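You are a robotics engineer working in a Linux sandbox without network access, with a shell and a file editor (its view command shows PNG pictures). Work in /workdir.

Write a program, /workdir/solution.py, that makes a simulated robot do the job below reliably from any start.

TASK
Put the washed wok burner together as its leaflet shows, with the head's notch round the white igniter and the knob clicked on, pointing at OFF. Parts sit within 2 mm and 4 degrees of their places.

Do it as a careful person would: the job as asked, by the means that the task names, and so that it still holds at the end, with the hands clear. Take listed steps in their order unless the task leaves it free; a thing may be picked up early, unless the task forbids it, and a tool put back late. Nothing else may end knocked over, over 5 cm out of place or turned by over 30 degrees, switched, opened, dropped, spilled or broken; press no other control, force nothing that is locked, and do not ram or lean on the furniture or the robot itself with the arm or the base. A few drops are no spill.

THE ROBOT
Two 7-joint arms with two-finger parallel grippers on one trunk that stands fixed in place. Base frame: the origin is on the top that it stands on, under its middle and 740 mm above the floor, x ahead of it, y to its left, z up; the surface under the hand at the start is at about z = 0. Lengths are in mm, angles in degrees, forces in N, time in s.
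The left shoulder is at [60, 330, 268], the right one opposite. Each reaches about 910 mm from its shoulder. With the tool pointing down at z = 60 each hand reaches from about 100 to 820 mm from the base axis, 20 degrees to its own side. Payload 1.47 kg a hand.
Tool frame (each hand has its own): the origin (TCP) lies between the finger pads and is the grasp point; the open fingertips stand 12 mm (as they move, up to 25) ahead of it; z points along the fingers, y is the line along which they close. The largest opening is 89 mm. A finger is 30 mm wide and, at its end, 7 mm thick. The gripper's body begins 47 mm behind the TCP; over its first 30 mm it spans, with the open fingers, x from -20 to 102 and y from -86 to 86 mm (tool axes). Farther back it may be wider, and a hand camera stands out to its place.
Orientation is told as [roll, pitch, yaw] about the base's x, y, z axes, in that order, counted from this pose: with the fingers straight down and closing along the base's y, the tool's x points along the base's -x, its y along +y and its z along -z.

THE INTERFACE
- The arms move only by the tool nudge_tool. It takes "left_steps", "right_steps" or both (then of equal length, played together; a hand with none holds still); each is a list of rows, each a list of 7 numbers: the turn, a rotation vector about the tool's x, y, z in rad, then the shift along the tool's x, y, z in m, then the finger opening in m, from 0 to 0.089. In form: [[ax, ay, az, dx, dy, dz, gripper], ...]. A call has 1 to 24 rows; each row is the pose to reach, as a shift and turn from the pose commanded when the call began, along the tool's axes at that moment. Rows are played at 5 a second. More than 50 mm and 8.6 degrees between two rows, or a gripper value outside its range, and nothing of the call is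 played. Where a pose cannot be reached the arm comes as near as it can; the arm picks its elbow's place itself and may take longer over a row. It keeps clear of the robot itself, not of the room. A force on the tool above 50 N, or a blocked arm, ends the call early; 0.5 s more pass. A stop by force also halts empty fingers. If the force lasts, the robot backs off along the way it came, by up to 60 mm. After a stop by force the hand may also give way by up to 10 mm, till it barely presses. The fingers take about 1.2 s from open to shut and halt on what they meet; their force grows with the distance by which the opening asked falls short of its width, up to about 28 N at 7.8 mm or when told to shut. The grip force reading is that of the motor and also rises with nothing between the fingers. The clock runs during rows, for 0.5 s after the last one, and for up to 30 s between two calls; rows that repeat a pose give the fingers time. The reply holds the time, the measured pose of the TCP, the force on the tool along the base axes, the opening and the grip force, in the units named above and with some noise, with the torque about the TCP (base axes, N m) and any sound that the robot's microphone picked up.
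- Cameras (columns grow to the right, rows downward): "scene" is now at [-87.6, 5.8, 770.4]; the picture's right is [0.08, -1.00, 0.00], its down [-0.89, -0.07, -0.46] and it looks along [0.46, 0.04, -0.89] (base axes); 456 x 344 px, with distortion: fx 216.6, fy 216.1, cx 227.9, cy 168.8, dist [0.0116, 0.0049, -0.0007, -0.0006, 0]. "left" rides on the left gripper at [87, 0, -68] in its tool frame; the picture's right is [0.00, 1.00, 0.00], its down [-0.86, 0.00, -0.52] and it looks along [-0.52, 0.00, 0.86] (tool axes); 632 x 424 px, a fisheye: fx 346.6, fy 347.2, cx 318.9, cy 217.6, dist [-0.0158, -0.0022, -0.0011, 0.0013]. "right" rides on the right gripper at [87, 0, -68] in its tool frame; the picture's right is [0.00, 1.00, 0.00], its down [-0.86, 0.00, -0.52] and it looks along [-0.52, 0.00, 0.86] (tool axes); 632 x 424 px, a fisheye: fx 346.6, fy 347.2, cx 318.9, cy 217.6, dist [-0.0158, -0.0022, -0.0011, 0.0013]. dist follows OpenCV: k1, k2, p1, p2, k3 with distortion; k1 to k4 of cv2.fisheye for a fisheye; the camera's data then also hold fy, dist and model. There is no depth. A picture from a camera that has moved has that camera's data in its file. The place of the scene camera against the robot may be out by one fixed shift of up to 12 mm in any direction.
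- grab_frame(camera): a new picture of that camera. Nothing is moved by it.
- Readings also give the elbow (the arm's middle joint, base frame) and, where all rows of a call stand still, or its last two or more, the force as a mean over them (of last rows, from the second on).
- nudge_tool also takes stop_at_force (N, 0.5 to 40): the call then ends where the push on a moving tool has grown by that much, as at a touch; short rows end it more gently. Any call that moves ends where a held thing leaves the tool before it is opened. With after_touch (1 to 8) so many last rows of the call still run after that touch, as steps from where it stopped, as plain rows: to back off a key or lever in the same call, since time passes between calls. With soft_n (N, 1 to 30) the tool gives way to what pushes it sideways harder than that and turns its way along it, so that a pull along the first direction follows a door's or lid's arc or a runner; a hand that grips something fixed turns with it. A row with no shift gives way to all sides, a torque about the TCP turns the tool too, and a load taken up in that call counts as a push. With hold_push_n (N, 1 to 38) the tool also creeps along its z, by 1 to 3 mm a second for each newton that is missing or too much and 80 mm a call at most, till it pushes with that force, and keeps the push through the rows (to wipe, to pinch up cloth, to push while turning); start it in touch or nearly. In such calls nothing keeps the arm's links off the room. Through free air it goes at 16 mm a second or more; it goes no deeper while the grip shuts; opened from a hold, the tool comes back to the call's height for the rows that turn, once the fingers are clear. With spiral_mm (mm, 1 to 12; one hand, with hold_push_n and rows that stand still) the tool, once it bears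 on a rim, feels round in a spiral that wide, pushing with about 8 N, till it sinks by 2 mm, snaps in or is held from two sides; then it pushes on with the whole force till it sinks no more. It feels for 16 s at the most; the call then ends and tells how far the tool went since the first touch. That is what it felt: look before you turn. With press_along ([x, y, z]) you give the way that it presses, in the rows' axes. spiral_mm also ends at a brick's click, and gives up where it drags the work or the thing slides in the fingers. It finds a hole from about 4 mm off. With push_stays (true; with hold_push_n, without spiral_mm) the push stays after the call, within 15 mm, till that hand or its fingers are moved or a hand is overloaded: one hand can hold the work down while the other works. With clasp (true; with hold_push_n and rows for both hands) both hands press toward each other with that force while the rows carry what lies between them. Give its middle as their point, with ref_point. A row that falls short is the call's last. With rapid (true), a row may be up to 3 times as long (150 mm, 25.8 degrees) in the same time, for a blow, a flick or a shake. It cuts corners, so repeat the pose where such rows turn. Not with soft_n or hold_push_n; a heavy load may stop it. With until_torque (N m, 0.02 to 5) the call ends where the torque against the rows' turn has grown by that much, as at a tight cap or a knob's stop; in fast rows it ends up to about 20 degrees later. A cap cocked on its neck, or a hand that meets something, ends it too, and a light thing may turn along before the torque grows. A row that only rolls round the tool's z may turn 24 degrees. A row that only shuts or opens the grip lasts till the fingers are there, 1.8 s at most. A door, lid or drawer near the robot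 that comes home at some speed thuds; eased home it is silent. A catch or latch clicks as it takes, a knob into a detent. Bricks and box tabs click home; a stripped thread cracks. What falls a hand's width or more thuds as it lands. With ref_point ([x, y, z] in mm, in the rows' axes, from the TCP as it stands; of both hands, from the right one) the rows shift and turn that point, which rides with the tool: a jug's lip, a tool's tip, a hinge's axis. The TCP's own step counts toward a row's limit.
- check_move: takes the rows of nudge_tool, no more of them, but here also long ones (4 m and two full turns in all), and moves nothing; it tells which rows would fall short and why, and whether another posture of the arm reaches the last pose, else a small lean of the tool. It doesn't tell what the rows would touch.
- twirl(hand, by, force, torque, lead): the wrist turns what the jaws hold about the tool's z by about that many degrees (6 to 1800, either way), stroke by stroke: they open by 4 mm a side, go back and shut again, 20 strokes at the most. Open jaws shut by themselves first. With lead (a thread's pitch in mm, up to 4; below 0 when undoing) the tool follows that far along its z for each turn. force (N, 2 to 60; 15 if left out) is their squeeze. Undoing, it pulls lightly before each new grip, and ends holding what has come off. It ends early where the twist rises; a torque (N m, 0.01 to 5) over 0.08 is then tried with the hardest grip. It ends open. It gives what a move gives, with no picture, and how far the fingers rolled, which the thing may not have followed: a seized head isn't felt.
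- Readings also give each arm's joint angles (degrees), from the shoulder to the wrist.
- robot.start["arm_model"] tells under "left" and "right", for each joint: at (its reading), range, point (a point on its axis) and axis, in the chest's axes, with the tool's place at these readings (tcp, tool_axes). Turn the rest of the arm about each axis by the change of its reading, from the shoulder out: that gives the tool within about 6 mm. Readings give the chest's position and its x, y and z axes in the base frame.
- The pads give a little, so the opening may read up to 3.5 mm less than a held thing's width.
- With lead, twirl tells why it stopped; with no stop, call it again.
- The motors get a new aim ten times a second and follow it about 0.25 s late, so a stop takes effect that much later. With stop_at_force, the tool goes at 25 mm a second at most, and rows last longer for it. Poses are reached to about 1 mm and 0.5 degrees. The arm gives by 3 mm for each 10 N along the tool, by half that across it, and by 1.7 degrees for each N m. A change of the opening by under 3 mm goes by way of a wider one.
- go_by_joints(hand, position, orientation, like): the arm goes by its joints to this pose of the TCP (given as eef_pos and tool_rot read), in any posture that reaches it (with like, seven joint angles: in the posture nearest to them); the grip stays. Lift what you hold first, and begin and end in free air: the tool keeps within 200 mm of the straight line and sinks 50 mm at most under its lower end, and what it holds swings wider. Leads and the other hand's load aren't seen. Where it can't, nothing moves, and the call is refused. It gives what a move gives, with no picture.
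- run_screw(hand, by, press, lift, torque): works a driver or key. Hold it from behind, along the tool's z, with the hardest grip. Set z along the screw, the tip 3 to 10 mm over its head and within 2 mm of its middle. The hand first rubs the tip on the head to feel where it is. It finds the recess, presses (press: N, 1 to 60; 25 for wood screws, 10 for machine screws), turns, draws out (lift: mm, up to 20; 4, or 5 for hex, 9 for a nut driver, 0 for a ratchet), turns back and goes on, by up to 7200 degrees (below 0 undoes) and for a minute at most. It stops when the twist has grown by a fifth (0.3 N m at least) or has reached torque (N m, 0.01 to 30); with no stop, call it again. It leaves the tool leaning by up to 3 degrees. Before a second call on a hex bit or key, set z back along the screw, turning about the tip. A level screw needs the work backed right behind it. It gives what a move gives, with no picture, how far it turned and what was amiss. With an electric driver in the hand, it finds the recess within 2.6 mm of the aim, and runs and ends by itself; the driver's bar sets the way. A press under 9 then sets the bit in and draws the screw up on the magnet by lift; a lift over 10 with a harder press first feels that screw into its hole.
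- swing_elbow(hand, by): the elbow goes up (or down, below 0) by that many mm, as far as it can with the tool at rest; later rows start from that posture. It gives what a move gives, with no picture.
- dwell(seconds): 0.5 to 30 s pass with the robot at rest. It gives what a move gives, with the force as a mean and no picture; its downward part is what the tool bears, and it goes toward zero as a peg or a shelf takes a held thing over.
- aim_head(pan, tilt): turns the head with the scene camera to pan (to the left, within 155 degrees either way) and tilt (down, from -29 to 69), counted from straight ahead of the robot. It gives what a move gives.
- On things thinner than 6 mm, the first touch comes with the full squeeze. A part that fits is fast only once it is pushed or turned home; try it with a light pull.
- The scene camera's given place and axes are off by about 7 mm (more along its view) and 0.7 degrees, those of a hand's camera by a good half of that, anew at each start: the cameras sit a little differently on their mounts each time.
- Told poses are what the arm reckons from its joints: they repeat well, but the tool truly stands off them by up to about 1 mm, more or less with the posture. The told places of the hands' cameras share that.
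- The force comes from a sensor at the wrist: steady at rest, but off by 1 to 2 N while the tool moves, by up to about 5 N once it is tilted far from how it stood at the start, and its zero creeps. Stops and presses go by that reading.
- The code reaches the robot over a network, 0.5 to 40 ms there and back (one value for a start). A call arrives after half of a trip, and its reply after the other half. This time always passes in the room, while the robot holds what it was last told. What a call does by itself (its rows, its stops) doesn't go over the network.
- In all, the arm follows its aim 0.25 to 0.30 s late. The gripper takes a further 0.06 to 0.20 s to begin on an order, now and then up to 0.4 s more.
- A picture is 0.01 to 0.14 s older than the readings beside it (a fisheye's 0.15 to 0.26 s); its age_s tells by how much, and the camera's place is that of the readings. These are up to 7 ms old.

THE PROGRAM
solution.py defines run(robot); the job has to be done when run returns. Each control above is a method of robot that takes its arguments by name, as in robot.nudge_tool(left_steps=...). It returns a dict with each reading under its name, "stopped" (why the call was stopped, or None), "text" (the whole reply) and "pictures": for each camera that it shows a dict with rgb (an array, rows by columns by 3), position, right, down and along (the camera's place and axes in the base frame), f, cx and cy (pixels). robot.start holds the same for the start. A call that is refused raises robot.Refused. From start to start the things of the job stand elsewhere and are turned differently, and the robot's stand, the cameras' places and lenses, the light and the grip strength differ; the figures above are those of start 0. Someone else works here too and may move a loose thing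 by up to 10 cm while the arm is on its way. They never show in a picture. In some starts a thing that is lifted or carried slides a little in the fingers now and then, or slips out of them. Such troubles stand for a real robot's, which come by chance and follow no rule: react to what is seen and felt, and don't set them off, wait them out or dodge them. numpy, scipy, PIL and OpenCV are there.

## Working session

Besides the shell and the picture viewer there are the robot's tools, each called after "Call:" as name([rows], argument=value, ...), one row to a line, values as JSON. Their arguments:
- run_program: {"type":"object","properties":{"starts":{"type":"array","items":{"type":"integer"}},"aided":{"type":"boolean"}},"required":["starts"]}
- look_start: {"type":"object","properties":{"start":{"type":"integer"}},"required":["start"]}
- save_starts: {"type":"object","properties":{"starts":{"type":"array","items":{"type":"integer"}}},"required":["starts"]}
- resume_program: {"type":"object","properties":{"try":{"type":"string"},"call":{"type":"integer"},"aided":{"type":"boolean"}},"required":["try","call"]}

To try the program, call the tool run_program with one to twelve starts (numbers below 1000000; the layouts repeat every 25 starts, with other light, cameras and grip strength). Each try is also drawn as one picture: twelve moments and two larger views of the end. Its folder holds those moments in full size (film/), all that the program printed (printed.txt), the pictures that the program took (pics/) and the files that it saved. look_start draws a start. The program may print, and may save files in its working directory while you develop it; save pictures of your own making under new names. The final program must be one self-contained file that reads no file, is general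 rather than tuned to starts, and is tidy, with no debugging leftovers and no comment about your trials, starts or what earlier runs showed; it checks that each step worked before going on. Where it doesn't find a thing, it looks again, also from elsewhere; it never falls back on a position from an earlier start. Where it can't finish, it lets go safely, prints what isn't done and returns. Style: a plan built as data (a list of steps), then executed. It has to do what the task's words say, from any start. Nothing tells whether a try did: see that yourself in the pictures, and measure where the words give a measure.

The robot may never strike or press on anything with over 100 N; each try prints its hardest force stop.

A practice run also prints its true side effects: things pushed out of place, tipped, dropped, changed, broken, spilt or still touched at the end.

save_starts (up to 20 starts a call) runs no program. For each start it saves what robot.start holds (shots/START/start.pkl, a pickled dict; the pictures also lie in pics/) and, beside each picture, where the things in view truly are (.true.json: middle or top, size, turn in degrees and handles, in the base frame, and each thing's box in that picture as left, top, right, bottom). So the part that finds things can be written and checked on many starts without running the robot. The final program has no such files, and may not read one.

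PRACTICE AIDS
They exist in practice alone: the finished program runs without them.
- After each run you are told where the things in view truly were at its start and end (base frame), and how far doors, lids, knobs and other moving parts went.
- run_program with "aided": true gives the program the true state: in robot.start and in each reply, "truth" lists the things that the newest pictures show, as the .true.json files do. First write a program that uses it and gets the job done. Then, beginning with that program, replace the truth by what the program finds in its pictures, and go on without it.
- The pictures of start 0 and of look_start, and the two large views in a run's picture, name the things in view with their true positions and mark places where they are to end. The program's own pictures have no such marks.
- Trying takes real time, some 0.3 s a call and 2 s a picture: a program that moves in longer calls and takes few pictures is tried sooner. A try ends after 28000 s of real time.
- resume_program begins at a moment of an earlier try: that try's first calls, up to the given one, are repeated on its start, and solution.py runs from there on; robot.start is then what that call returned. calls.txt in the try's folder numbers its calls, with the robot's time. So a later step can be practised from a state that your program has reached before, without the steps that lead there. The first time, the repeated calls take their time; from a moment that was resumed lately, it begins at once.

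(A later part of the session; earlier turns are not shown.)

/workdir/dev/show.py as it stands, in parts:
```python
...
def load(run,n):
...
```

View /workdir/runs/017_start37/film.png

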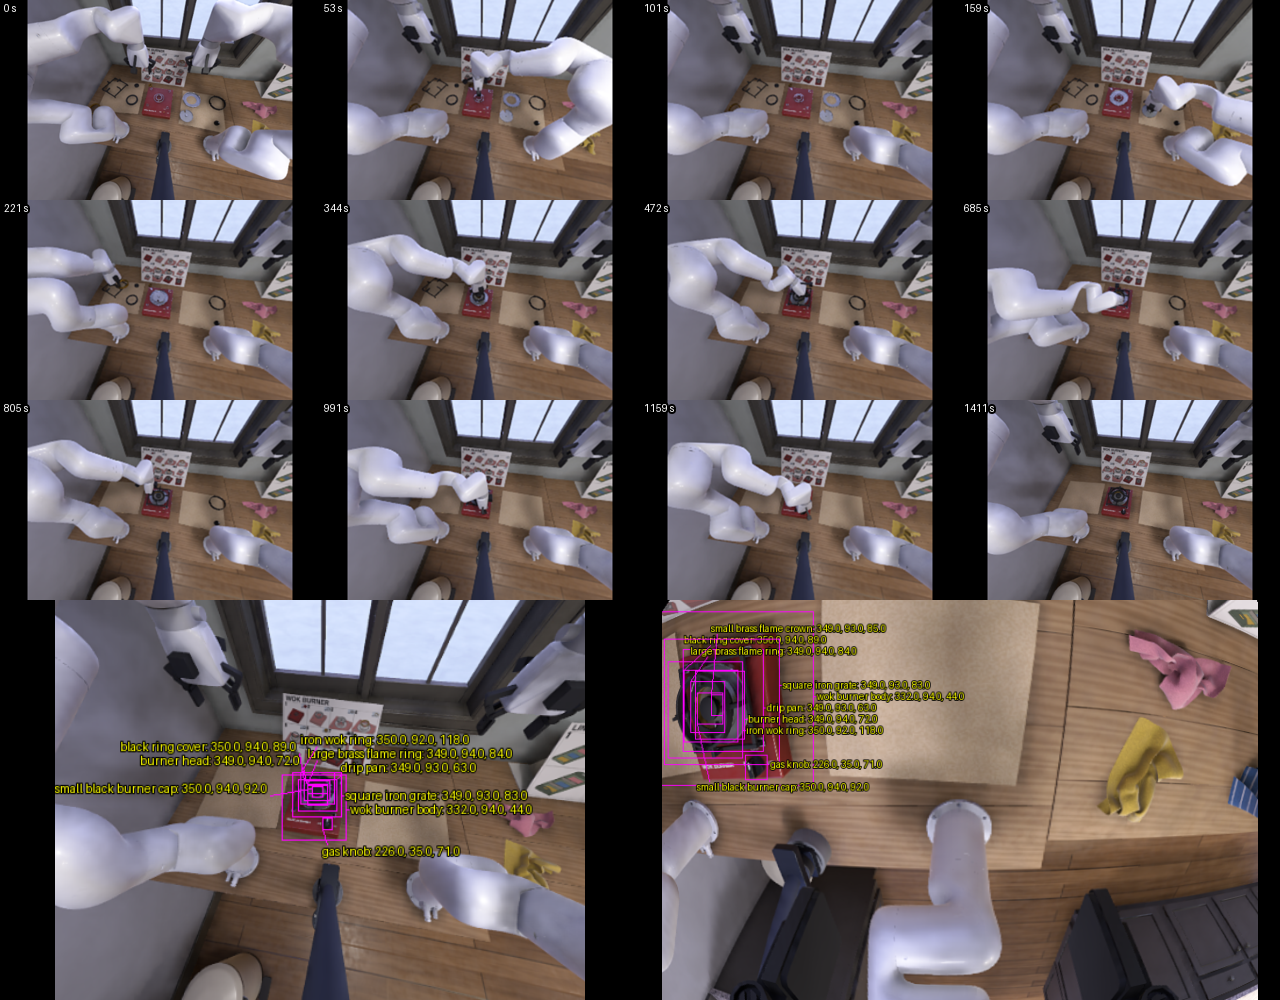

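```bash
cd /workdir && awk '/== square grate 430/{f=1} f' runs/017_start37/log.txt | grep -v EXTRA | grep -E "==|held|lowered|check|gripped|TROUBLE|done|choose|rough" | cut -c1-170 | head -150
```

```text
[430 p96] == square grate 430 628.2
[430 p96]   choose left cost 1.4 hold cost 0.0 up 0.0 yaw 90 tilt 1
[433 p97]   choose left cost 1.0 hold cost 0.0 up 0.0 yaw 90 tilt 0
[436 p98]   choose left cost 1.0 hold cost 0.0 up 0.0 yaw 90 tilt 0
[440 p98]   gripped 8.1 8.1
[444 p99]   held 0.79 change [-0.12  0.66 -0.6  -0.07  0.22 -0.23] at [351.5  93.4 114.2] t0.2 y-90.0 | ERR [ 0.4  0.3 -0.3] yaw -0.0 true tilt 0
[448 p100]   held 0.81 change [ -9.24  -1.34 -10.46  -0.17  10.63  -0.11] at [337.8  89.1  70.9] t11.4 y-0.5 | ERR [ 0.3  0.  -0.1] yaw -0.5 true tilt 11
[452 p101]   held 0.81 change [-1.88  0.57 -0.62  0.01  0.79  0.19] at [337.5  89.5  65.2] t7.4 y-0.7 | ERR [ 0.  -0.5 -0.5] yaw -0.7 true tilt 7
[452 p101]   lowered drop 0.0 seen [13.3  10.11  7.37  0.32] [-2.5 -1.6 -2.3]
[456 p102]   held 0.79 change [-7.9   0.08 -8.2   0.32  9.41 -0.02] at [338.   91.5  68.4] t9.7 y-0.7 | ERR [ 0.7 -0.5 -0.5] yaw -0.7 true tilt 10
[460 p103]   held 0.8 change [-1.8  -0.22 -1.59  0.07  1.18  0.13] at [337.5  92.2  62.7] t5.9 y-0.6 | ERR [ 0.3  0.1 -0.9] yaw -0.6 true tilt 6
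[460 p103]   lowered drop 0.0 seen [12.85  7.68  5.8   0.08] [-2.6 -1.6 -2.3]
[464 p104]   held 0.83 change [-8.9   0.35 -7.73  0.22  9.6   0.04] at [335.3  92.4  68.2] t9.6 y-0.9 | ERR [ 0.9  0.3 -0.7] yaw 0.1 true tilt 10
[468 p105]   held 0.86 change [-4.62 -0.02 -4.1  -0.26  4.71  0.04] at [337.5  92.3  63.4] t6.3 y-0.6 | ERR [ 0.5  0.3 -0.3] yaw -0.6 true tilt 6
[468 p105]   lowered drop 0.0 seen [12.98  8.22  6.16  0.06] [-7.7  0.3  0.4]
[472 p106]   held 0.86 change [-10.54  -0.03  -8.52  -0.04  10.93  -0.03] at [335.3  92.2  68.5] t9.8 y-1.0 | ERR [-0.   0.  -0.4] yaw -0.0 true tilt 10
[476 p107]   held 0.5 change [-4.18 -0.37 -4.5  -0.66  4.17 -0.3 ] at [338.8  92.2  61.9] t3.4 y-0.9 | ERR [ 1.4 -0.6 -0.6] yaw -0.9 true tilt 5
[476 p107]   lowered drop 0.0 seen [11.84  6.46  3.31  0.22] [-5.9 -1.9 -0.9]
[480 p108]   held 0.86 change [-10.3    0.17  -7.31   0.37  11.22   0.38] at [335.1  91.6  69.9] t10.4 y-0.5 | ERR [ 0.  -0.6 -0. ] yaw 0.5 true tilt 11
[484 p109]   held 0.83 change [-5.69  0.12 -4.68  0.33  5.66  0.18] at [337.7  91.2  62.7] t5.2 y-0.5 | ERR [ 0.2 -0.9  0. ] yaw -0.5 true tilt 5
[484 p109]   lowered drop 0.0 seen [12.9   6.69  5.13  0.13] [-3.5 -0.1 -1.3]
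[488 p110]   held 0.83 change [-10.69   0.42  -8.82   0.26  11.58  -0.17] at [335.9  91.7  69.2] t9.8 y-0.7 | ERR [ 0.6 -0.5 -0.7] yaw 0.3 true tilt 10
[492 p111]   held 0.81 change [-5.56  0.02 -5.01 -0.06  6.14  0.26] at [337.6  91.9  63.5] t6.2 y-0.5 | ERR [ 0.5 -0.2 -0.1] yaw -0.5 true tilt 6
[492 p111]   lowered drop 6.0 seen [12.8   7.9   6.12  0.14] [-3.  -0.6 -1. ]
[496 p112]   held 0.84 change [-4.1  -0.28 -4.41 -0.14  4.85 -0.27] at [342.   91.7  73.8] t2.3 y-0.8 | ERR [ 1.1 -0.3 -0.7] yaw 0.2 true tilt 2
[500 p113]   held 0.82 change [-0.44  0.07 -0.23 -0.    0.25  0.14] at [344.9  92.   63.5] t1.8 y-0.5 | ERR [ 0. -1. -1.] yaw 0.5 true tilt 2
[500 p113]   lowered drop 6.0 seen [5.35 8.01 1.82 0.48] [-2.2 -0.1 -3.2]
[506 p114]   check 1 0.78 [5.79 4.96 0.31 0.15] at [343.5  89.   60. ] t0.3 y-0.3 | ERR [-0.6 -4.  -1.5] yaw -0.3 true tilt 0
[512 p115]   check 2 0.78 [6.1  5.25 0.12 0.06] at [343.2  89.   60.3] t0.1 y-0.3 | ERR [-0.8 -4.1 -1.2] yaw -0.3 true tilt 0
[516 p116]   check 3 0.78 [6.11 5.16 0.16 0.1 ] at [343.2  89.   60.2] t0.1 y-0.3 | ERR [-0.9 -4.1 -1.3] yaw -0.3 true tilt 0
[516 p116] == square grate 516 751.9
[516 p116]   choose left cost 2.0 hold cost 0.0 up 0.0 yaw 90 tilt 0
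[519 p117]   choose left cost 1.6 hold cost 0.0 up 0.0 yaw 90 tilt 1
[522 p118]   choose left cost 1.8 hold cost 0.0 up 0.0 yaw 89 tilt 1
[526 p118]   gripped 8.1 8.1
[530 p119]   held 0.8 change [ 0.91 -1.22  2.46 -0.88  0.16  0.05] at [343.7  92.3 115.6] t0.8 y-0.5 | ERR [ 0.9 -0.4 -0.9] yaw -0.5 true tilt 1
[535 p120]   held 0.76 change [-1.39 -0.94 -1.4  -1.4  -0.05 -0.11] at [350.5  90.7  73.4] t1.2 y179.7 | ERR [ 0.6  0.2 -0.1] yaw -0.3 true tilt 1
[539 p121]   held 0.76 change [ 0.1  -0.4  -0.11 -0.3   0.14 -0.1 ] at [350.4  91.9  58.8] t0.4 y179.3 | ERR [ 0.2 -0.2  0.3] yaw 0.3 true tilt 0
[539 p121]   lowered drop 1.0 seen [2.39 4.36 0.53 0.22] [-0.2 -0.4 -3.8]
[543 p122]   held 0.75 change [-0.16  0.33  0.07  0.03 -0.01  0.12] at [349.8  89.6  74.8] t0.1 y179.8 | ERR [-0.2 -0.4 -0.7] yaw -0.2 true tilt 0
[547 p123]   held 0.73 change [ 0.01 -0.11 -0.14  0.02 -0.1  -0.11] at [350.1  92.5  57.1] t0.1 y179.2 | ERR [ 0.1 -0.4 -0.4] yaw 0.2 true tilt 0
[547 p123]   lowered drop 1.0 seen [2.95 2.89 0.12 0.31] [ 0.  -0.5 -3.8]
[551 p124]   held 0.74 change [-0.06 -0.08 -0.22 -0.09  0.04  0.06] at [349.   90.3  74.5] t0.1 y179.7 | ERR [-0.  -0.7  0. ] yaw -0.3 true tilt 0
[555 p125]   held 0.71 change [ 0.17  0.03  0.03 -0.07 -0.02 -0.06] at [350.8  92.6  56.9] t0.2 y179.2 | ERR [ 0.7 -0.4 -0.6] yaw 0.2 true tilt 0
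[555 p125]   lowered drop 1.0 seen [3.16 2.76 0.24 0.18] [ 0.1 -0.4 -4.2]
[559 p126]   held 0.73 change [-0.22 -0.29  0.12 -0.01  0.03  0.08] at [349.3  90.4  74.5] t0.2 y179.2 | ERR [ 0.2 -0.5 -0. ] yaw 0.2 true tilt 0
[563 p127]   held 0.71 change [ 0.04  0.05 -0.26 -0.04 -0.08 -0.05] at [350.2  92.5  56.9] t0.2 y179.2 | ERR [ 0.1 -0.5 -0.6] yaw 0.2 true tilt 0
[563 p127]   lowered drop 1.0 seen [2.56 2.57 0.2  0.08] [ 0.3 -0.4 -4. ]
[567 p128]   held 0.74 change [-0.12 -0.06 -0.07 -0.06  0.04  0.05] at [349.7  90.6  74.6] t0.1 y179.2 | ERR [ 0.7 -0.4  0.1] yaw 0.2 true tilt 0
[571 p129]   held 0.74 change [ 0.2  -0.05  0.22 -0.01 -0.06  0.04] at [350.2  91.6  56.7] t0.1 y179.3 | ERR [ 0.2 -0.4  0.2] yaw 0.3 true tilt 0
[571 p129]   lowered drop 1.0 seen [1.53 2.01 0.23 0.08] [ 0.1  0.1 -4. ]
[575 p130]   held 0.73 change [-0.06 -0.11 -0.39 -0.1   0.07 -0.01] at [349.8  90.5  74.6] t0.1 y179.3 | ERR [ 0.7 -0.5  0.1] yaw 0.3 true tilt 0
[579 p131]   held 0.72 change [-0.02 -0.03  0.49  0.   -0.13 -0.06] at [350.5  92.1  57.1] t0.1 y179.2 | ERR [ 0.5  0.1 -0.4] yaw 0.2 true tilt 0
[579 p131]   lowered drop 1.0 seen [2.1  2.34 0.26 0.07] [ 0.1 -0.3 -4. ]
[583 p132]   held 0.74 change [-0.14  0.09 -0.29 -0.05  0.02  0.12] at [349.2  90.8  74.5] t0.3 y179.2 | ERR [ 0.3 -0.2 -0. ] yaw 0.2 true tilt 0
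[587 p133]   held 0.74 change [ 0.16 -0.68 -0.18 -0.24  0.05 -0.11] at [350.2  92.   59.2] t0.3 y179.1 | ERR [ 0.3 -0.1 -0.3] yaw 0.1 true tilt 0
[587 p133]   lowered drop 1.0 seen [1.93 4.75 0.39 0.31] [-0.2 -0.1 -4.1]
[592 p134]   check 1 0.79 [ 1.88 -0.37  0.14  0.28] at [349.5  91.4  54.6] t0.1 y179.5 | ERR [-0.4 -1.6 -0.9] yaw 0.5 true tilt 0
[592 p134] done: put on the square grate
[592 p134] == wok ring 592 861.9
[592 p134]   choose right cost 2.9 hold cost 0.0 up 0.0 yaw 139 tilt 1
[597 p135]   choose right cost 2.8 hold cost 0.0 up 0.0 yaw 139 tilt 0
[600 p136]   choose right cost 2.8 hold cost 0.0 up 0.0 yaw 139 tilt 0
[604 p136]   gripped 6.4 6.6
[608 p137]   held 0.83 change [-0.21 -0.17 -2.08 -0.57  1.36 -0.01] at [ 401.4 -399.3  124.9] t1.5 y21.1 | ERR [ 1.7 -0.1 -0.1] yaw 0.1 true tilt 2
[613 p138]   held 0.73 change [-1.13  0.21  0.09 -0.04 -0.   -0.01] at [349.7  88.7 123.7] t0.1 y89.6 | ERR [ 0.7 -0.3  0.7] yaw -0.4 true tilt 1
[617 p139]   held 0.75 change [-0.27 -0.09  0.73 -0.01  0.16  0.08] at [351.1  91.6 103.9] t0.4 y89.1 | ERR [ 0.2 -0.4  0.9] yaw 0.1 true tilt 0
[617 p139]   lowered drop 0.0 seen [1.11 0.39 0.24 0.3 ] [ 0.6  0.3 -2.4]
[621 p140]   held 0.74 change [-0.13  0.15 -0.55 -0.03 -0.23 -0.06] at [350.9  91.  123.3] t0.2 y89.0 | ERR [-0.1  0.1  0.3] yaw 0.0 true tilt 0
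[625 p141]   held 0.77 change [-0.29 -0.15  0.54  0.05  0.24  0.07] at [350.6  91.7 103.7] t0.4 y89.1 | ERR [ 0.7 -0.3  0.7] yaw 0.1 true tilt 0
[625 p141]   lowered drop 0.0 seen [1.27 0.41 0.27 0.24] [ 0.9  0.  -2. ]
[629 p142]   held 0.74 change [ 0.51  0.03 -0.49  0.01 -0.25 -0.04] at [350.8  91.8 124. ] t0.3 y89.1 | ERR [-0.1 -0.3  0. ] yaw 0.1 true tilt 0
[633 p143]   held 0.74 change [-0.31 -0.07  0.19  0.11  0.32  0.05] at [350.8  91.5 103.6] t0.3 y89.1 | ERR [ 0.9 -0.4  0.6] yaw 0.1 true tilt 0
[633 p143]   lowered drop 0.0 seen [1.06 0.44 0.2  0.22] [ 0.9  0.3 -2.2]
[639 p144]   check 1 0.77 [1.13 0.29 0.26 0.03] at [350.   90.5 103.3] t0.3 y89.8 | ERR [-0.9 -1.5  0.3] yaw 0.8 true tilt 0
[639 p144] done: put on the wok ring
[639 p144] == gas knob 639 931.3
[639 p144]   choose right cost 11.5 hold cost 10.0 up 0.0 yaw 149 tilt 24
[643 p145]   choose left cost 7.0 hold cost 3.0 up 0.0 yaw 64 tilt 12
[649 p146]   choose left cost 6.5 hold cost 3.0 up 0.0 yaw 64 tilt 13
[653 p146]   gripped 12.0 11.9
[657 p147]   held 0.79 change [-0.59  1.75 -1.3  -0.1  -0.36 -0.76] at [ 224.  -370.6  149.6] t0.9 y-116.5 | ERR [ 1.2  0.6 -0.4] yaw -0.5 true tilt 0
[662 p148]   held 0.73 change [ 1.32 -1.14 -0.05 -0.06 -0.13 -0.23] at [227.1  28.6  83.3] t0.2 y-0.6 | ERR [ 0.   0.6 -1.7] yaw -0.6 true tilt 1
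[665 p148] STOPPED nudge_tool stopped in row 4 (left hand): it sank and bears again, or is held from two sides; the commanded pose is now the measured one
[672 p149]   check 1 0.74 [ 4.43 -6.97  3.04  0.21] at [223.5  33.8  50.6] t3.0 y0.0 | ERR [-2.5 -0.9 -6.4] yaw 0.0 true tilt 0
[675 p150]   check 2 0.65 [2.53 0.79 0.54 0.03] at [226.5  32.1  58.4] t0.5 y-0.2 | ERR [ 0.5 -1.8  1.4] yaw -0.2 true tilt 0
[679 p151]   check 3 0.65 [2.4  0.66 0.45 0.1 ] at [226.5  32.   58.3] t0.4 y-0.1 | ERR [ 0.4 -1.9  1.3] yaw -0.1 true tilt 0
[679 p151] == gas knob 679 1000.5
[679 p151]   choose left cost 0.9 hold cost 0.0 up 0.0 yaw 180 tilt 0
[682 p152]   choose left cost 0.4 hold cost 0.0 up 0.0 yaw -179 tilt 2
[685 p153]   choose left cost 0.4 hold cost 0.0 up 0.0 yaw -179 tilt 1
[689 p153]   gripped 12.0 11.9
[693 p154]   held 0.81 change [ 0.18 -0.09 -0.29 -0.31  0.57 -0.44] at [226.8  34.3 150.2] t0.2 y0.1 | ERR [0.8 0.3 1.2] yaw -0.9 true tilt 0
[697 p155]   held 0.68 change [ 0.16 -0.27 -0.32  0.01 -0.4   0.21] at [225.8  29.8  83.2] t0.3 y0.3 | ERR [ 0.7 -0.2  1.2] yaw -0.7 true tilt 0
[700 p155] STOPPED nudge_tool stopped in row 4 (left hand): it sank and bears again, or is held from two sides; the commanded pose is now the measured one
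[707 p156]   check 1 0.69 [ 4.56 -5.13  3.22  1.14] at [222.   32.9  52.5] t3.3 y-1.3 | ERR [-3.2 -1.4 -4.5] yaw -1.3 true tilt 0
[710 p157]   check 2 0.67 [2.52 0.63 0.72 0.55] at [226.7  32.   58.2] t0.7 y-0.7 | ERR [ 0.7 -1.8  1.2] yaw -0.7 true tilt 0
[714 p158]   check 3 0.66 [2.51 0.67 0.54 0.44] at [226.6  32.1  58.3] t0.5 y-0.6 | ERR [ 0.5 -1.8  1.3] yaw -0.6 true tilt 0
[714 p158] == gas knob 714 1058.7
[714 p158]   choose left cost 2.7 hold cost 0.0 up 0.0 yaw -1 tilt 1
[717 p159]   choose left cost 2.0 hold cost 0.0 up 0.0 yaw 0 tilt 2
[720 p160]   choose left cost 1.9 hold cost 0.0 up 0.0 yaw 0 tilt 1
[724 p160]   gripped 12.0 11.9
[728 p161]   held 0.69 change [ 0.38 -0.49 -0.95 -0.24  0.23  0.83] at [227.2  34.4 150.2] t0.7 y1.3 | ERR [0.1 0.3 1.2] yaw 0.3 true tilt 0
[732 p162]   held 0.71 change [-0.01  0.25 -0.01  0.1  -0.3   0.21] at [225.2  30.1  83.4] t0.4 y0.3 | ERR [0.1 0.1 0.4] yaw 1.3 true tilt 0
[735 p162] STOPPED nudge_tool stopped in row 4 (left hand): it sank and bears again, or is held from two sides; the commanded pose is now the measured one
[742 p163]   check 1 0.73 [3.13 0.68 0.79 1.24] at [226.2  32.9  58.3] t0.7 y-1.4 | ERR [ 0.1 -2.3  1.3] yaw 0.6 true tilt 0
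[745 p164]   check 2 0.68 [3.13 0.59 1.   0.84] at [226.4  32.8  58.2] t0.9 y-1.0 | ERR [ 0.3 -2.4  1.2] yaw 1.0 true tilt 0
[748 p165]   check 3 0.54 [3.38 0.24 0.91 0.52] at [226.4  33.1  57.8] t0.8 y-0.7 | ERR [ 0.3 -2.1  0.8] yaw 1.3 true tilt 0
[748 p165] == gas knob 748 1118.8
[748 p165]   choose left cost 8.5 hold cost 4.0 up 0.0 yaw 29 tilt 1
[751 p166]   choose left cost 9.1 hold cost 4.0 up 0.0 yaw 30 tilt 0
[754 p167]   choose left cost 8.8 hold cost 4.0 up 0.0 yaw 29 tilt 0
[758 p167]   gripped 35.6 35.6
[762 p168]   held 0.55 change [-0.04  0.23  0.14  0.67  0.13 -0.27] at [226.6  34.7 150.1] t0.8 y-0.9 | ERR [0.6 0.5 1.1] yaw 1.1 true tilt 0
[766 p169]   held 0.49 change [-0.12 -0.45 -0.12 -0.28 -0.1  -0.2 ] at [225.3  29.6  83.3] t0.3 y-0.4 | ERR [ 0.4 -0.3  0.3] yaw 0.6 true tilt 1
[769 p169] STOPPED nudge_tool stopped in row 4 (left hand): it sank and bears again, or is held from two sides; the commanded pose is now the measured one
[776 p170]   check 1 0.71 [3.73 0.2  0.62 0.03] at [226.2  33.5  57.8] t0.6 y-0.2 | ERR [ 0.2 -1.6  0.8] yaw -0.2 true tilt 0
[779 p171]   check 2 0.59 [4.09 0.   0.99 0.07] at [226.6  33.8  57.6] t0.9 y-0.3 | ERR [ 0.5 -1.4  0.6] yaw -0.3 true tilt 0
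[782 p172]   check 3 0.6 [4.1  0.01 0.84 0.04] at [226.3  33.9  57.6] t0.8 y-0.1 | ERR [ 0.2 -1.3  0.6] yaw -0.1 true tilt 0
[782 p172] == gas knob 782 1178.4
[782 p172]   choose right cost 9.3 hold cost 0.0 up 0.0 yaw 180 tilt 1
[788 p173]   choose left cost 9.3 hold cost 0.0 up 0.0 yaw 179 tilt 0
[794 p174]   choose left cost 8.6 hold cost 0.0 up 0.0 yaw 179 tilt 0
[798 p174]   gripped 12.0 11.9
[802 p175]   held 0.8 change [-0.25  0.17 -0.57  0.18  0.14 -0.08] at [226.6  35.1 149.8] t0.1 y-0.9 | ERR [0.6 0.  0.8] yaw 0.1 true tilt 0
[806 p176]   held 0.73 change [-0.26 -0.17 -0.72  0.16 -0.63  0.11] at [225.3  29.4  83. ] t0.8 y-0.3 | ERR [0.2 0.3 0. ] yaw -0.3 true tilt 0
[809 p176] STOPPED nudge_tool stopped in row 4 (left hand): it sank and bears again, or is held from two sides; the commanded pose is now the measured one
[816 p177]   check 1 0.71 [ 3.88 -5.2   3.16  1.51] at [222.2  32.   52.4] t3.2 y-1.7 | ERR [-3.2 -2.5 -4.6] yaw -1.7 true tilt 0
[819 p178]   check 2 0.65 [3.45 0.42 0.36 0.97] at [226.5  33.1  58. ] t0.4 y-1.2 | ERR [ 0.5 -1.8  1. ] yaw -1.2 true tilt 0
[823 p179]   check 3 0.64 [3.54 0.67 0.32 0.44] at [226.5  33.2  58.3] t0.3 y-0.6 | ERR [ 0.4 -1.7  1.3] yaw -0.6 true tilt 0
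[823 p179] == gas knob 823 1248.5
[823 p179]   choose left cost 10.2 hold cost 4.0 up 0.0 yaw -151 tilt 0
[826 p180]   choose left cost 10.4 hold cost 4.0 up 0.0 yaw -150 tilt 0
[829 p181]   choose left cost 10.4 hold cost 4.0 up 0.0 yaw -150 tilt 0
[833 p181]   gripped 35.6 35.6
[837 p182]   held 0.68 change [-0.27 -0.27 -0.68  0.41 -0.33 -0.76] at [226.2  34.5 149.4] t0.8 y-0.7 | ERR [ 0.  -0.6  0.4] yaw -0.7 true tilt 0
[841 p183]   held 0.57 change [-0.04  0.45 -0.16  0.65 -0.16 -0.07] at [225.5  30.3  83.2] t0.6 y-0.3 | ERR [0.4 0.2 0.2] yaw -0.3 true tilt 1
[844 p183] STOPPED nudge_tool stopped in row 4 (left hand): it sank and bears again, or is held from two sides; the commanded pose is now the measured one
[851 p184]   check 1 0.73 [ 4.56 -4.35  3.8   1.31] at [221.6  32.4  53.3] t3.9 y-1.5 | ERR [-3.4 -2.7 -3.8] yaw -1.5 true tilt 0
[855 p185]   check 2 0.52 [4.59 0.45 1.72 0.64] at [225.6  34.4  58. ] t1.7 y-0.8 | ERR [-0.2 -0.9  1. ] yaw -0.8 true tilt 0
[858 p186]   check 3 0.52 [4.41 0.49 1.31 0.23] at [225.9  34.2  58.1] t1.3 y-0.4 | ERR [-0.1 -1.1  1.1] yaw -0.4 true tilt 0
[858 p186] == gas knob 858 1314.0
[858 p186]   choose left cost 11.1 hold cost 4.0 up 0.0 yaw 150 tilt 1
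[861 p187]   choose left cost 11.2 hold cost 4.0 up 0.0 yaw 151 tilt 0
[864 p188]   choose left cost 11.2 hold cost 4.0 up 0.0 yaw 150 tilt 0
[868 p188]   gripped 35.6 35.6
[872 p189]   held 0.64 change [-0.6   0.06 -0.56 -0.31 -0.11  0.61] at [226.   35.1 149.5] t0.5 y0.9 | ERR [-0.2  0.2  0.5] yaw 0.9 true tilt 0
[876 p190]   held 0.65 change [-0.04  0.02 -0.05  0.2   0.06  0.59] at [225.5  29.8  83.7] t0.1 y0.5 | ERR [ 0.5 -0.2  0.7] yaw 1.5 true tilt 0
[876 p190] TROUBLE the burner is not where it stood
```

```bash
cd /workdir && for r in runs/01[4-7]_*; do f=$r/log.txt; [ -f $f ] || f=$r/printed.txt; echo -n "$r: "; awk '/== square grate/{f=1} /== wok ring/{f=0} f' $f | grep -E "held" | head -3 | sed -E 's/.*held ([0-9.]+) .*true tilt ([0-9]+)/\1\/\2/' | tr '\n' ' '; echo -n " | wok "; awk '/== wok ring/{f=1} /== gas knob/{f=0} f' $f | grep -E "held" | head -3 | sed -E 's/.*held ([0-9.]+) .*true tilt ([0-9]+)/\1\/\2/' | tr '\n' ' ';  echo -n " | pan "; awk '/== drip pan/{f=1} /== burner head/{f=0} f' $f | grep -E "held" | head -3 | sed -E 's/.*held ([0-9.]+) .*true tilt ([0-9]+)/\1\/\2/' | tr '\n' ' '; python3 - <<E
import pickle,glob
fs=sorted(glob.glob('$r/p*.pkl'))
m={'left':0,'right':0}
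for f in fs:
    try: r=pickle.load(open(f,'rb'))['reply']
    except Exception: continue
    for s in m: m[s]=max(m[s],r[s+'_grip_force'])
print(' | F',m)
E
done
```

```text
runs/014_start0: 0.81/3 0.86/0 0.83/0  | wok 0.84/1 0.8/0 0.77/0  | pan 0.58/1 0.64/1 0.57/0  | F {'left': 28.6, 'right': 28.3}
runs/014_start14: [284 p63] STOPPED nudge_tool stopped in row 3 (left hand): the held thing left the tool; the commanded pose is now the measured one 0.82/3 0.8/0  | wok 0.69/7 0.7/2 0.69/0  | pan 0.51/1 0.58/0 0.54/0  | F {'left': 28.3, 'right': 28.4}
runs/014_start15: 0.81/3 0.76/4 0.71/0  | wok 0.8/7 0.72/1 0.75/0  | pan 0.62/1 0.68/0 0.64/0  | F {'left': 28.4, 'right': 28.5}
runs/014_start16: 0.8/3 0.85/0 0.85/0  | wok 0.81/1 0.73/1 0.74/0  | pan 0.53/1 0.62/0 0.61/0  | F {'left': 28.3, 'right': 28.1}
runs/014_start17: 0.79/4 0.86/0 0.86/0  | wok 0.88/9 0.83/1 0.85/0  | pan 0.54/0 0.72/1 0.59/0  | F {'left': 28.4, 'right': 28.6}
runs/014_start2: 0.83/4 0.83/0 0.8/0  | wok 0.87/8 0.53/0 0.75/0  | pan 0.69/1 0.65/1 0.69/0  | F {'left': 26.4, 'right': 26.5}
runs/014_start3: 0.8/3 0.78/5 0.75/0  | wok 0.85/1 0.78/1 0.8/0  | pan [80 p21] STOPPED nudge_tool stopped in row 7 (right hand): the held thing left the tool; the commanded pose is now the measured one 0.66/0 0.73/0  | F {'left': 28.5, 'right': 28.3}
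runs/014_start4: 0.81/3 0.83/0 0.84/0  | wok 0.85/6 0.82/0 0.82/0  | pan 0.6/1 0.65/0 0.64/0  | F {'left': 28.6, 'right': 28.6}
runs/014_start5: 0.79/3 0.82/1 0.8/0  | wok 0.87/8 0.79/0 0.78/0  | pan 0.52/1 0.62/0 0.68/0  | F {'left': 27.4, 'right': 27.2}
runs/014_start7: 0.82/3 0.79/0 0.83/0  | wok [338 p67] STOPPED nudge_tool stopped in row 7 (right hand): the held thing left the tool; the commanded pose is now the measured one 0.85/8 0.82/1  | pan 0.57/1 0.69/1 0.61/0  | F {'left': 28.3, 'right': 28.5}
runs/014_start8: 0.83/3 0.81/1 0.85/0  | wok 0.84/1 0.79/0 0.83/0  | pan 0.54/0 0.66/0 0.5/0  | F {'left': 28.3, 'right': 28.6}
runs/014_start9: 0.8/0 0.83/0 0.83/0  | wok 0.83/1 0.73/0 0.73/0  | pan 0.59/1 0.63/0 0.62/0  | F {'left': 28.8, 'right': 28.1}
runs/015_start0:  | wok  | pan  | F {'left': 0, 'right': 0}
runs/016_start10: 0.82/3 0.8/0 0.82/0  | wok [288 p61] STOPPED nudge_tool stopped in row 7 (right hand): the held thing left the tool; the commanded pose is now the measured one 0.86/1 0.79/1  | pan 0.58/0 0.69/1 0.61/0  | F {'left': 28.0, 'right': 28.4}
runs/016_start11: 0.8/3 0.84/0 0.83/0  | wok 0.8/8 0.72/1 0.72/0  | pan 0.53/1 0.57/0 0.6/0  | F {'left': 28.7, 'right': 28.4}
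runs/016_start12: 0.83/3 0.85/0 0.84/0  | wok 0.87/2 0.81/1 0.77/0  | pan 0.61/1 0.64/0 0.55/0  | F {'left': 23.4, 'right': 23.3}
runs/016_start13: 0.84/3 0.81/12 0.77/1  | wok 0.85/8 0.76/2 0.76/0  | pan 0.52/1 0.62/0 0.58/0  | F {'left': 24.5, 'right': 24.2}
runs/016_start18: 0.81/3 0.85/0 0.75/0  | wok  | pan 0.54/1 0.57/1 0.66/0  | F {'left': 28.0, 'right': 28.4}
runs/016_start19: 0.82/3 0.82/0 0.83/0  | wok 0.83/5 0.81/1 0.79/0  | pan 0.55/1 0.59/0 0.52/0  | F {'left': 28.2, 'right': 28.1}
runs/016_start26:  | wok  | pan 0.62/1 0.64/1 0.63/1  | F {'left': 28.6, 'right': 26.4}
runs/016_start28: 0.78/3 0.78/0 0.73/0  | wok 0.86/1 0.82/0 0.81/0  | pan 0.61/0 0.69/0 0.53/0  | F {'left': 22.0, 'right': 22.5}
runs/016_start32: 0.82/3 0.84/0 0.84/0  | wok 0.9/8 0.82/0 0.82/0  | pan 0.57/0 0.61/0 0.56/1  | F {'left': 28.2, 'right': 28.2}
runs/016_start33: 0.82/3 0.85/0 0.87/0  | wok 0.86/1 0.83/0 0.84/0  | pan 0.56/0 0.68/0 0.55/0  | F {'left': 26.6, 'right': 26.1}
runs/016_start5: 0.79/3 0.83/1 0.8/0  | wok 0.84/8 0.8/0 0.79/0  | pan 0.53/1 0.61/0 0.68/0  | F {'left': 27.5, 'right': 27.1}
runs/016_start6: 0.8/3 0.84/0 0.84/0  | wok 0.85/1 0.81/0 0.77/0  | pan 0.63/0 0.61/0 0.61/0  | F {'left': 28.8, 'right': 28.3}
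runs/017_start10: 0.77/3 0.82/0 0.83/0  | wok 0.86/0 0.81/1 0.81/0  | pan 0.63/0 0.68/1 0.55/0  | F {'left': 28.3, 'right': 28.2}
runs/017_start13: 0.82/4 0.83/2 0.83/0  | wok 0.84/8 0.74/0 0.76/0  | pan 0.54/1 0.62/0 0.56/0  | F {'left': 24.4, 'right': 24.2}
runs/017_start18: 0.77/3 0.81/0 0.77/0  | wok 0.83/0 0.78/0 0.78/0  | pan 0.56/0 0.5/1 0.66/0  | F {'left': 28.3, 'right': 28.5}
runs/017_start26: 0.78/3 0.8/4 0.81/0  | wok 0.86/1 0.78/0 0.76/0  | pan 0.64/0 0.7/0 0.62/0  | F {'left': 28.6, 'right': 28.5}
runs/017_start27: 0.78/7 0.81/1 0.81/0  | wok [349 p71] STOPPED nudge_tool stopped in row 7 (right hand): the held thing left the tool; the commanded pose is now the measured one 0.84/7 0.8/0  | pan 0.59/0 0.66/1 0.7/1  | F {'left': 28.0, 'right': 28.4}
runs/017_start29: 0.79/3 0.8/7 0.8/1  | wok 0.81/6 0.79/0 0.79/0  | pan 0.6/0 0.69/0 0.74/0  | F {'left': 28.6, 'right': 28.3}
runs/017_start30: 0.77/3 0.85/0 0.78/0  | wok 0.87/7 0.79/1 0.82/0  | pan 0.55/0 0.6/1 0.48/1  | F {'left': 28.3, 'right': 28.4}
runs/017_start31: 0.8/3 0.85/0 0.87/0  | wok 0.83/1 0.82/0 0.78/0  | pan 0.64/1 0.67/3 0.58/0  | F {'left': 28.4, 'right': 28.5}
runs/017_start34: 0.79/0 0.84/0 0.82/0  | wok 0.86/1 0.79/0 0.78/0  | pan 0.59/1 0.49/4 0.56/3  | F {'left': 27.7, 'right': 26.8}
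runs/017_start35: 0.81/3 0.83/5 0.74/0  | wok 0.86/0 0.78/0 0.8/0  | pan 0.56/1 0.66/0 0.65/0  | F {'left': 28.3, 'right': 28.6}
runs/017_start36: 0.82/3 0.85/0 0.84/0  | wok 0.86/7 0.84/0 0.85/0  | pan 0.63/1 0.67/0 0.63/0  | F {'left': 28.3, 'right': 28.6}
runs/017_start37: 0.15/58 [252 p54] STOPPED go_by_joints stopped (left hand): the held thing left the tool; the commanded pose is now the measured one 0.19/61  | wok 0.83/2 0.73/1 0.75/0  | pan 0.62/1 0.66/1 0.58/1  | F {'left': 24.5, 'right': 24.0}
```

```bash
cd /workdir && cat dev/restore.py; cat dev/x8.py; cat dev/edit.py; cat /tmp/oj.py; cat /tmp/z.py; sed -n 228,256p runs/017_start37/calls.txt | cut -c1-150; python3 - <<'E'
import pickle,numpy as np
for n in (53,54,59,93,94,95):
    r=pickle.load(open('runs/017_start37/p%03d.pkl'%n,'rb'))
    q=r['reply']; print(n,r['state']['call'],q['left_eef_pos'],q['left_tool_rot'],q['left_ft_force'],q['left_ft_torque'],q['left_grip_width'],q['left_grip_force'])
for run,ns in (('017_start30',range(48,60)),):
  for n in ns:
    r=pickle.load(open('runs/%s/p%03d.pkl'%(run,n),'rb'))
    q=r['reply']; print(n,r['state']['part'],q['left_eef_pos'],q['left_tool_rot'],q['left_ft_force'],q['left_ft_torque'],q['left_grip_width'],q['left_grip_force'])
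E
```

```text
def restore(robot, path):
    job = Job(robot); DEV(job)
    st = _pickle.load(open(path, 'rb'))['state']; P = {f.part.name: f.part for f in FITTINGS}
    job.body = st['body']; job.fitted = {P[n]: f for n, f in st['fitted'].items()}
    job.loose = {P[n]: Thing(P[n].shape, f) for n, f in st['loose'].items()}
    job.room.left_wall = st['wall']; job.room.tall['leaflet'] = wedge(*st['leaflet'][:2, 3]); job.update_room()
    for side, hand in job.hands.items():
        hand.mount = st['mounts'][side]; hand.parked = abs(hand.joints - hand.rest).max() < 15
        hand.order = OPEN if hand.width > 85 else 0
        if st['part'] and hand.order == 0: hand.take(P[st['part']], st['held'])
    job.rig.calls = st['call']
    return job
def run(robot):
    job = Job(robot); DEV(job); hand = job.hands['left']
    rng = np.random.default_rng(0)
    for k in range(4):
        target = shift(*rng.normal(0, 15, 3)) @ hand.aim
        hand.move(target, step=5, stop_at_force=8)
        print('move   ', TW(inverse(target) @ hand.tool))
        hand.rig.call('dwell', seconds=0.5)
        print(' dwell ', TW(inverse(target) @ hand.tool))
        for _ in range(2):
            hand.move(target @ inverse(hand.tool) @ hand.aim, step=5, stop_at_force=8)
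            print(' fix   ', TW(inverse(target) @ hand.tool))
        for _ in range(2):
            target = shift(z=-3) @ target
            hand.move(shift(z=-3) @ hand.aim, step=2, stop_at_force=4)
            print(' down  ', TW(inverse(target) @ hand.tool))
def sub(path, pairs):
    s=open(path).read()
    for a,b in pairs:
        assert s.count(a)==1,(path,a,s.count(a))
        s=s.replace(a,b)
    open(path,'w').write(s)
def between(path,a,b):
    s=open(path).read(); i=s.index(a); return s[i:s.index(b,i)]
import sys,glob,time,re,os,types
sys.path.insert(0,'/workdir/dev')
from show import *
S.LOG=lambda *a: print(*a)
def offline(run,n):
    v=load(run,n); st=v.st
    job=Job(types.SimpleNamespace(start=pickle.load(open('shots/%d/start.pkl'%(int(run.split('start')[1])%25%20),'rb'))))
    job.body=st['body']; job.room.tall['leaflet']=Thing(wedge(0,0).shape,st['leaflet']); job.room.left_wall=st['wall']
    job.fitted={P[k]:f for k,f in st['fitted'].items()}; job.loose=v.loose; job.update_room(); S._T.update(v.truth)
    for s,h in job.hands.items(): h.mount=st['mounts'][s]
    return job,v
F={f.part.name:f for f in FITTINGS}
import sys
sys.path.insert(0,'/workdir/dev')
from show import *
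ims=[]
for a in sys.argv[1:]:
    run,n=a.split(':'); v=load(run,n)
    ims.append(draw(v,[(v.assembly[:1],(0,255,0)),(v.assembly[1:],(255,0,255)),([v.held] if v.part else [],(255,255,0))],sc=1.5))
tile(ims,2)
228 350.4 s grab_frame
229 352.4 s nudge_tool
230 353.8 s nudge_tool
231 354.6 s nudge_tool
232 356.4 s nudge_tool
233 357.4 s dwell
234 357.4 s grab_frame
235 360.5 s go_by_joints
236 361.9 s go_by_joints
237 362.9 s dwell
238 362.9 s grab_frame
239 366.7 s go_by_joints
240 367.7 s dwell
241 367.7 s grab_frame
242 369.7 s nudge_tool
243 370.7 s nudge_tool
244 374.6 s nudge_tool
245 376.0 s nudge_tool
246 377.0 s nudge_tool
247 379.4 s nudge_tool
248 380.5 s dwell
249 380.5 s grab_frame
250 382.3 s go_by_joints
251 384.0 s go_by_joints
252 385.6 s go_by_joints
253 386.8 s nudge_tool
254 389.0 s nudge_tool
255 391.4 s go_by_joints
256 392.4 s dwell
53 241 [375.0, 544.0, 128.8] [3.4, 0.0, 156.0] [0.2, -0.3, 0.1] [0.04, 0.02, -0.02] 88.8 0.1
54 249 [373.7, 541.5, 187.1] [3.4, -0.1, 156.1] [0.0, -0.6, -4.4] [0.14, 0.08, -0.01] 8.1 24.1
59 274 [324.2, 375.0, 181.0] [0.2, -0.4, -169.5] [0.1, -0.5, -4.4] [0.09, -0.06, 0.0] 8.1 24.4
93 414 [280.6, 87.3, 116.8] [-163.3, 85.9, 15.8] [0.7, 0.4, -2.3] [0.02, 0.4, -0.02] 8.1 23.6
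94 420 [267.6, 86.4, 162.4] [-163.5, 85.4, 15.6] [0.4, -0.1, -0.4] [0.0, -0.06, 0.01] 88.8 0.2
95 426 [348.2, 114.2, 217.9] [-0.1, -8.9, -87.5] [0.2, 0.0, -0.3] [0.0, 0.04, -0.01] 88.8 0.0
48 black burner cap [347.3, 273.6, 137.1] [0.0, 0.0, -150.0] [-0.2, 0.1, -0.3] [-0.01, -0.02, 0.01] 42.8 28.0
49 black burner cap [362.8, 91.7, 130.9] [-0.4, 0.9, 73.4] [0.1, 0.2, -0.3] [-0.02, 0.01, 0.02] 42.8 26.8
50 black burner cap [362.6, 91.6, 113.1] [-0.4, -1.8, 73.2] [-0.3, 0.7, 2.5] [-0.03, 0.05, 0.01] 42.8 27.2
51 black burner cap [363.5, 92.6, 130.9] [0.2, -1.0, 73.2] [-0.3, -0.1, -0.4] [0.01, -0.06, 0.01] 42.8 26.0
52 black burner cap [362.5, 90.2, 114.9] [-0.1, -4.1, 73.3] [-0.1, 1.0, 2.1] [0.06, 0.01, 0.02] 42.8 27.2
53 black burner cap [364.0, 94.3, 130.6] [-0.5, 3.2, 73.2] [-0.1, -0.2, -0.1] [0.04, -0.02, 0.02] 42.8 26.4
54 black burner cap [363.9, 93.9, 112.7] [-0.5, 3.2, 73.2] [0.2, -0.1, 0.3] [0.03, 0.01, 0.02] 42.8 26.4
55 None [363.8, 95.0, 134.4] [-0.5, 3.2, 73.2] [-0.3, -0.3, 0.2] [0.04, -0.06, 0.02] 88.8 0.0
56 None [517.2, 491.8, 166.4] [0.1, -8.8, -153.7] [-0.2, -0.2, 0.1] [0.04, -0.04, 0.03] 88.8 0.0
57 None [517.6, 429.7, 128.9] [-3.1, -0.2, -73.6] [0.2, 0.0, -0.2] [-0.01, 0.03, 0.02] 88.8 0.0
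58 square grate [515.2, 428.9, 187.5] [-3.1, 0.0, -73.6] [-0.1, 0.2, -4.2] [-0.25, -0.09, 0.02] 8.1 27.9
59 square grate [305.0, 92.7, 142.5] [0.2, -0.3, 178.8] [-0.1, -0.3, -3.8] [0.06, 0.22, 0.02] 8.1 28.1
```

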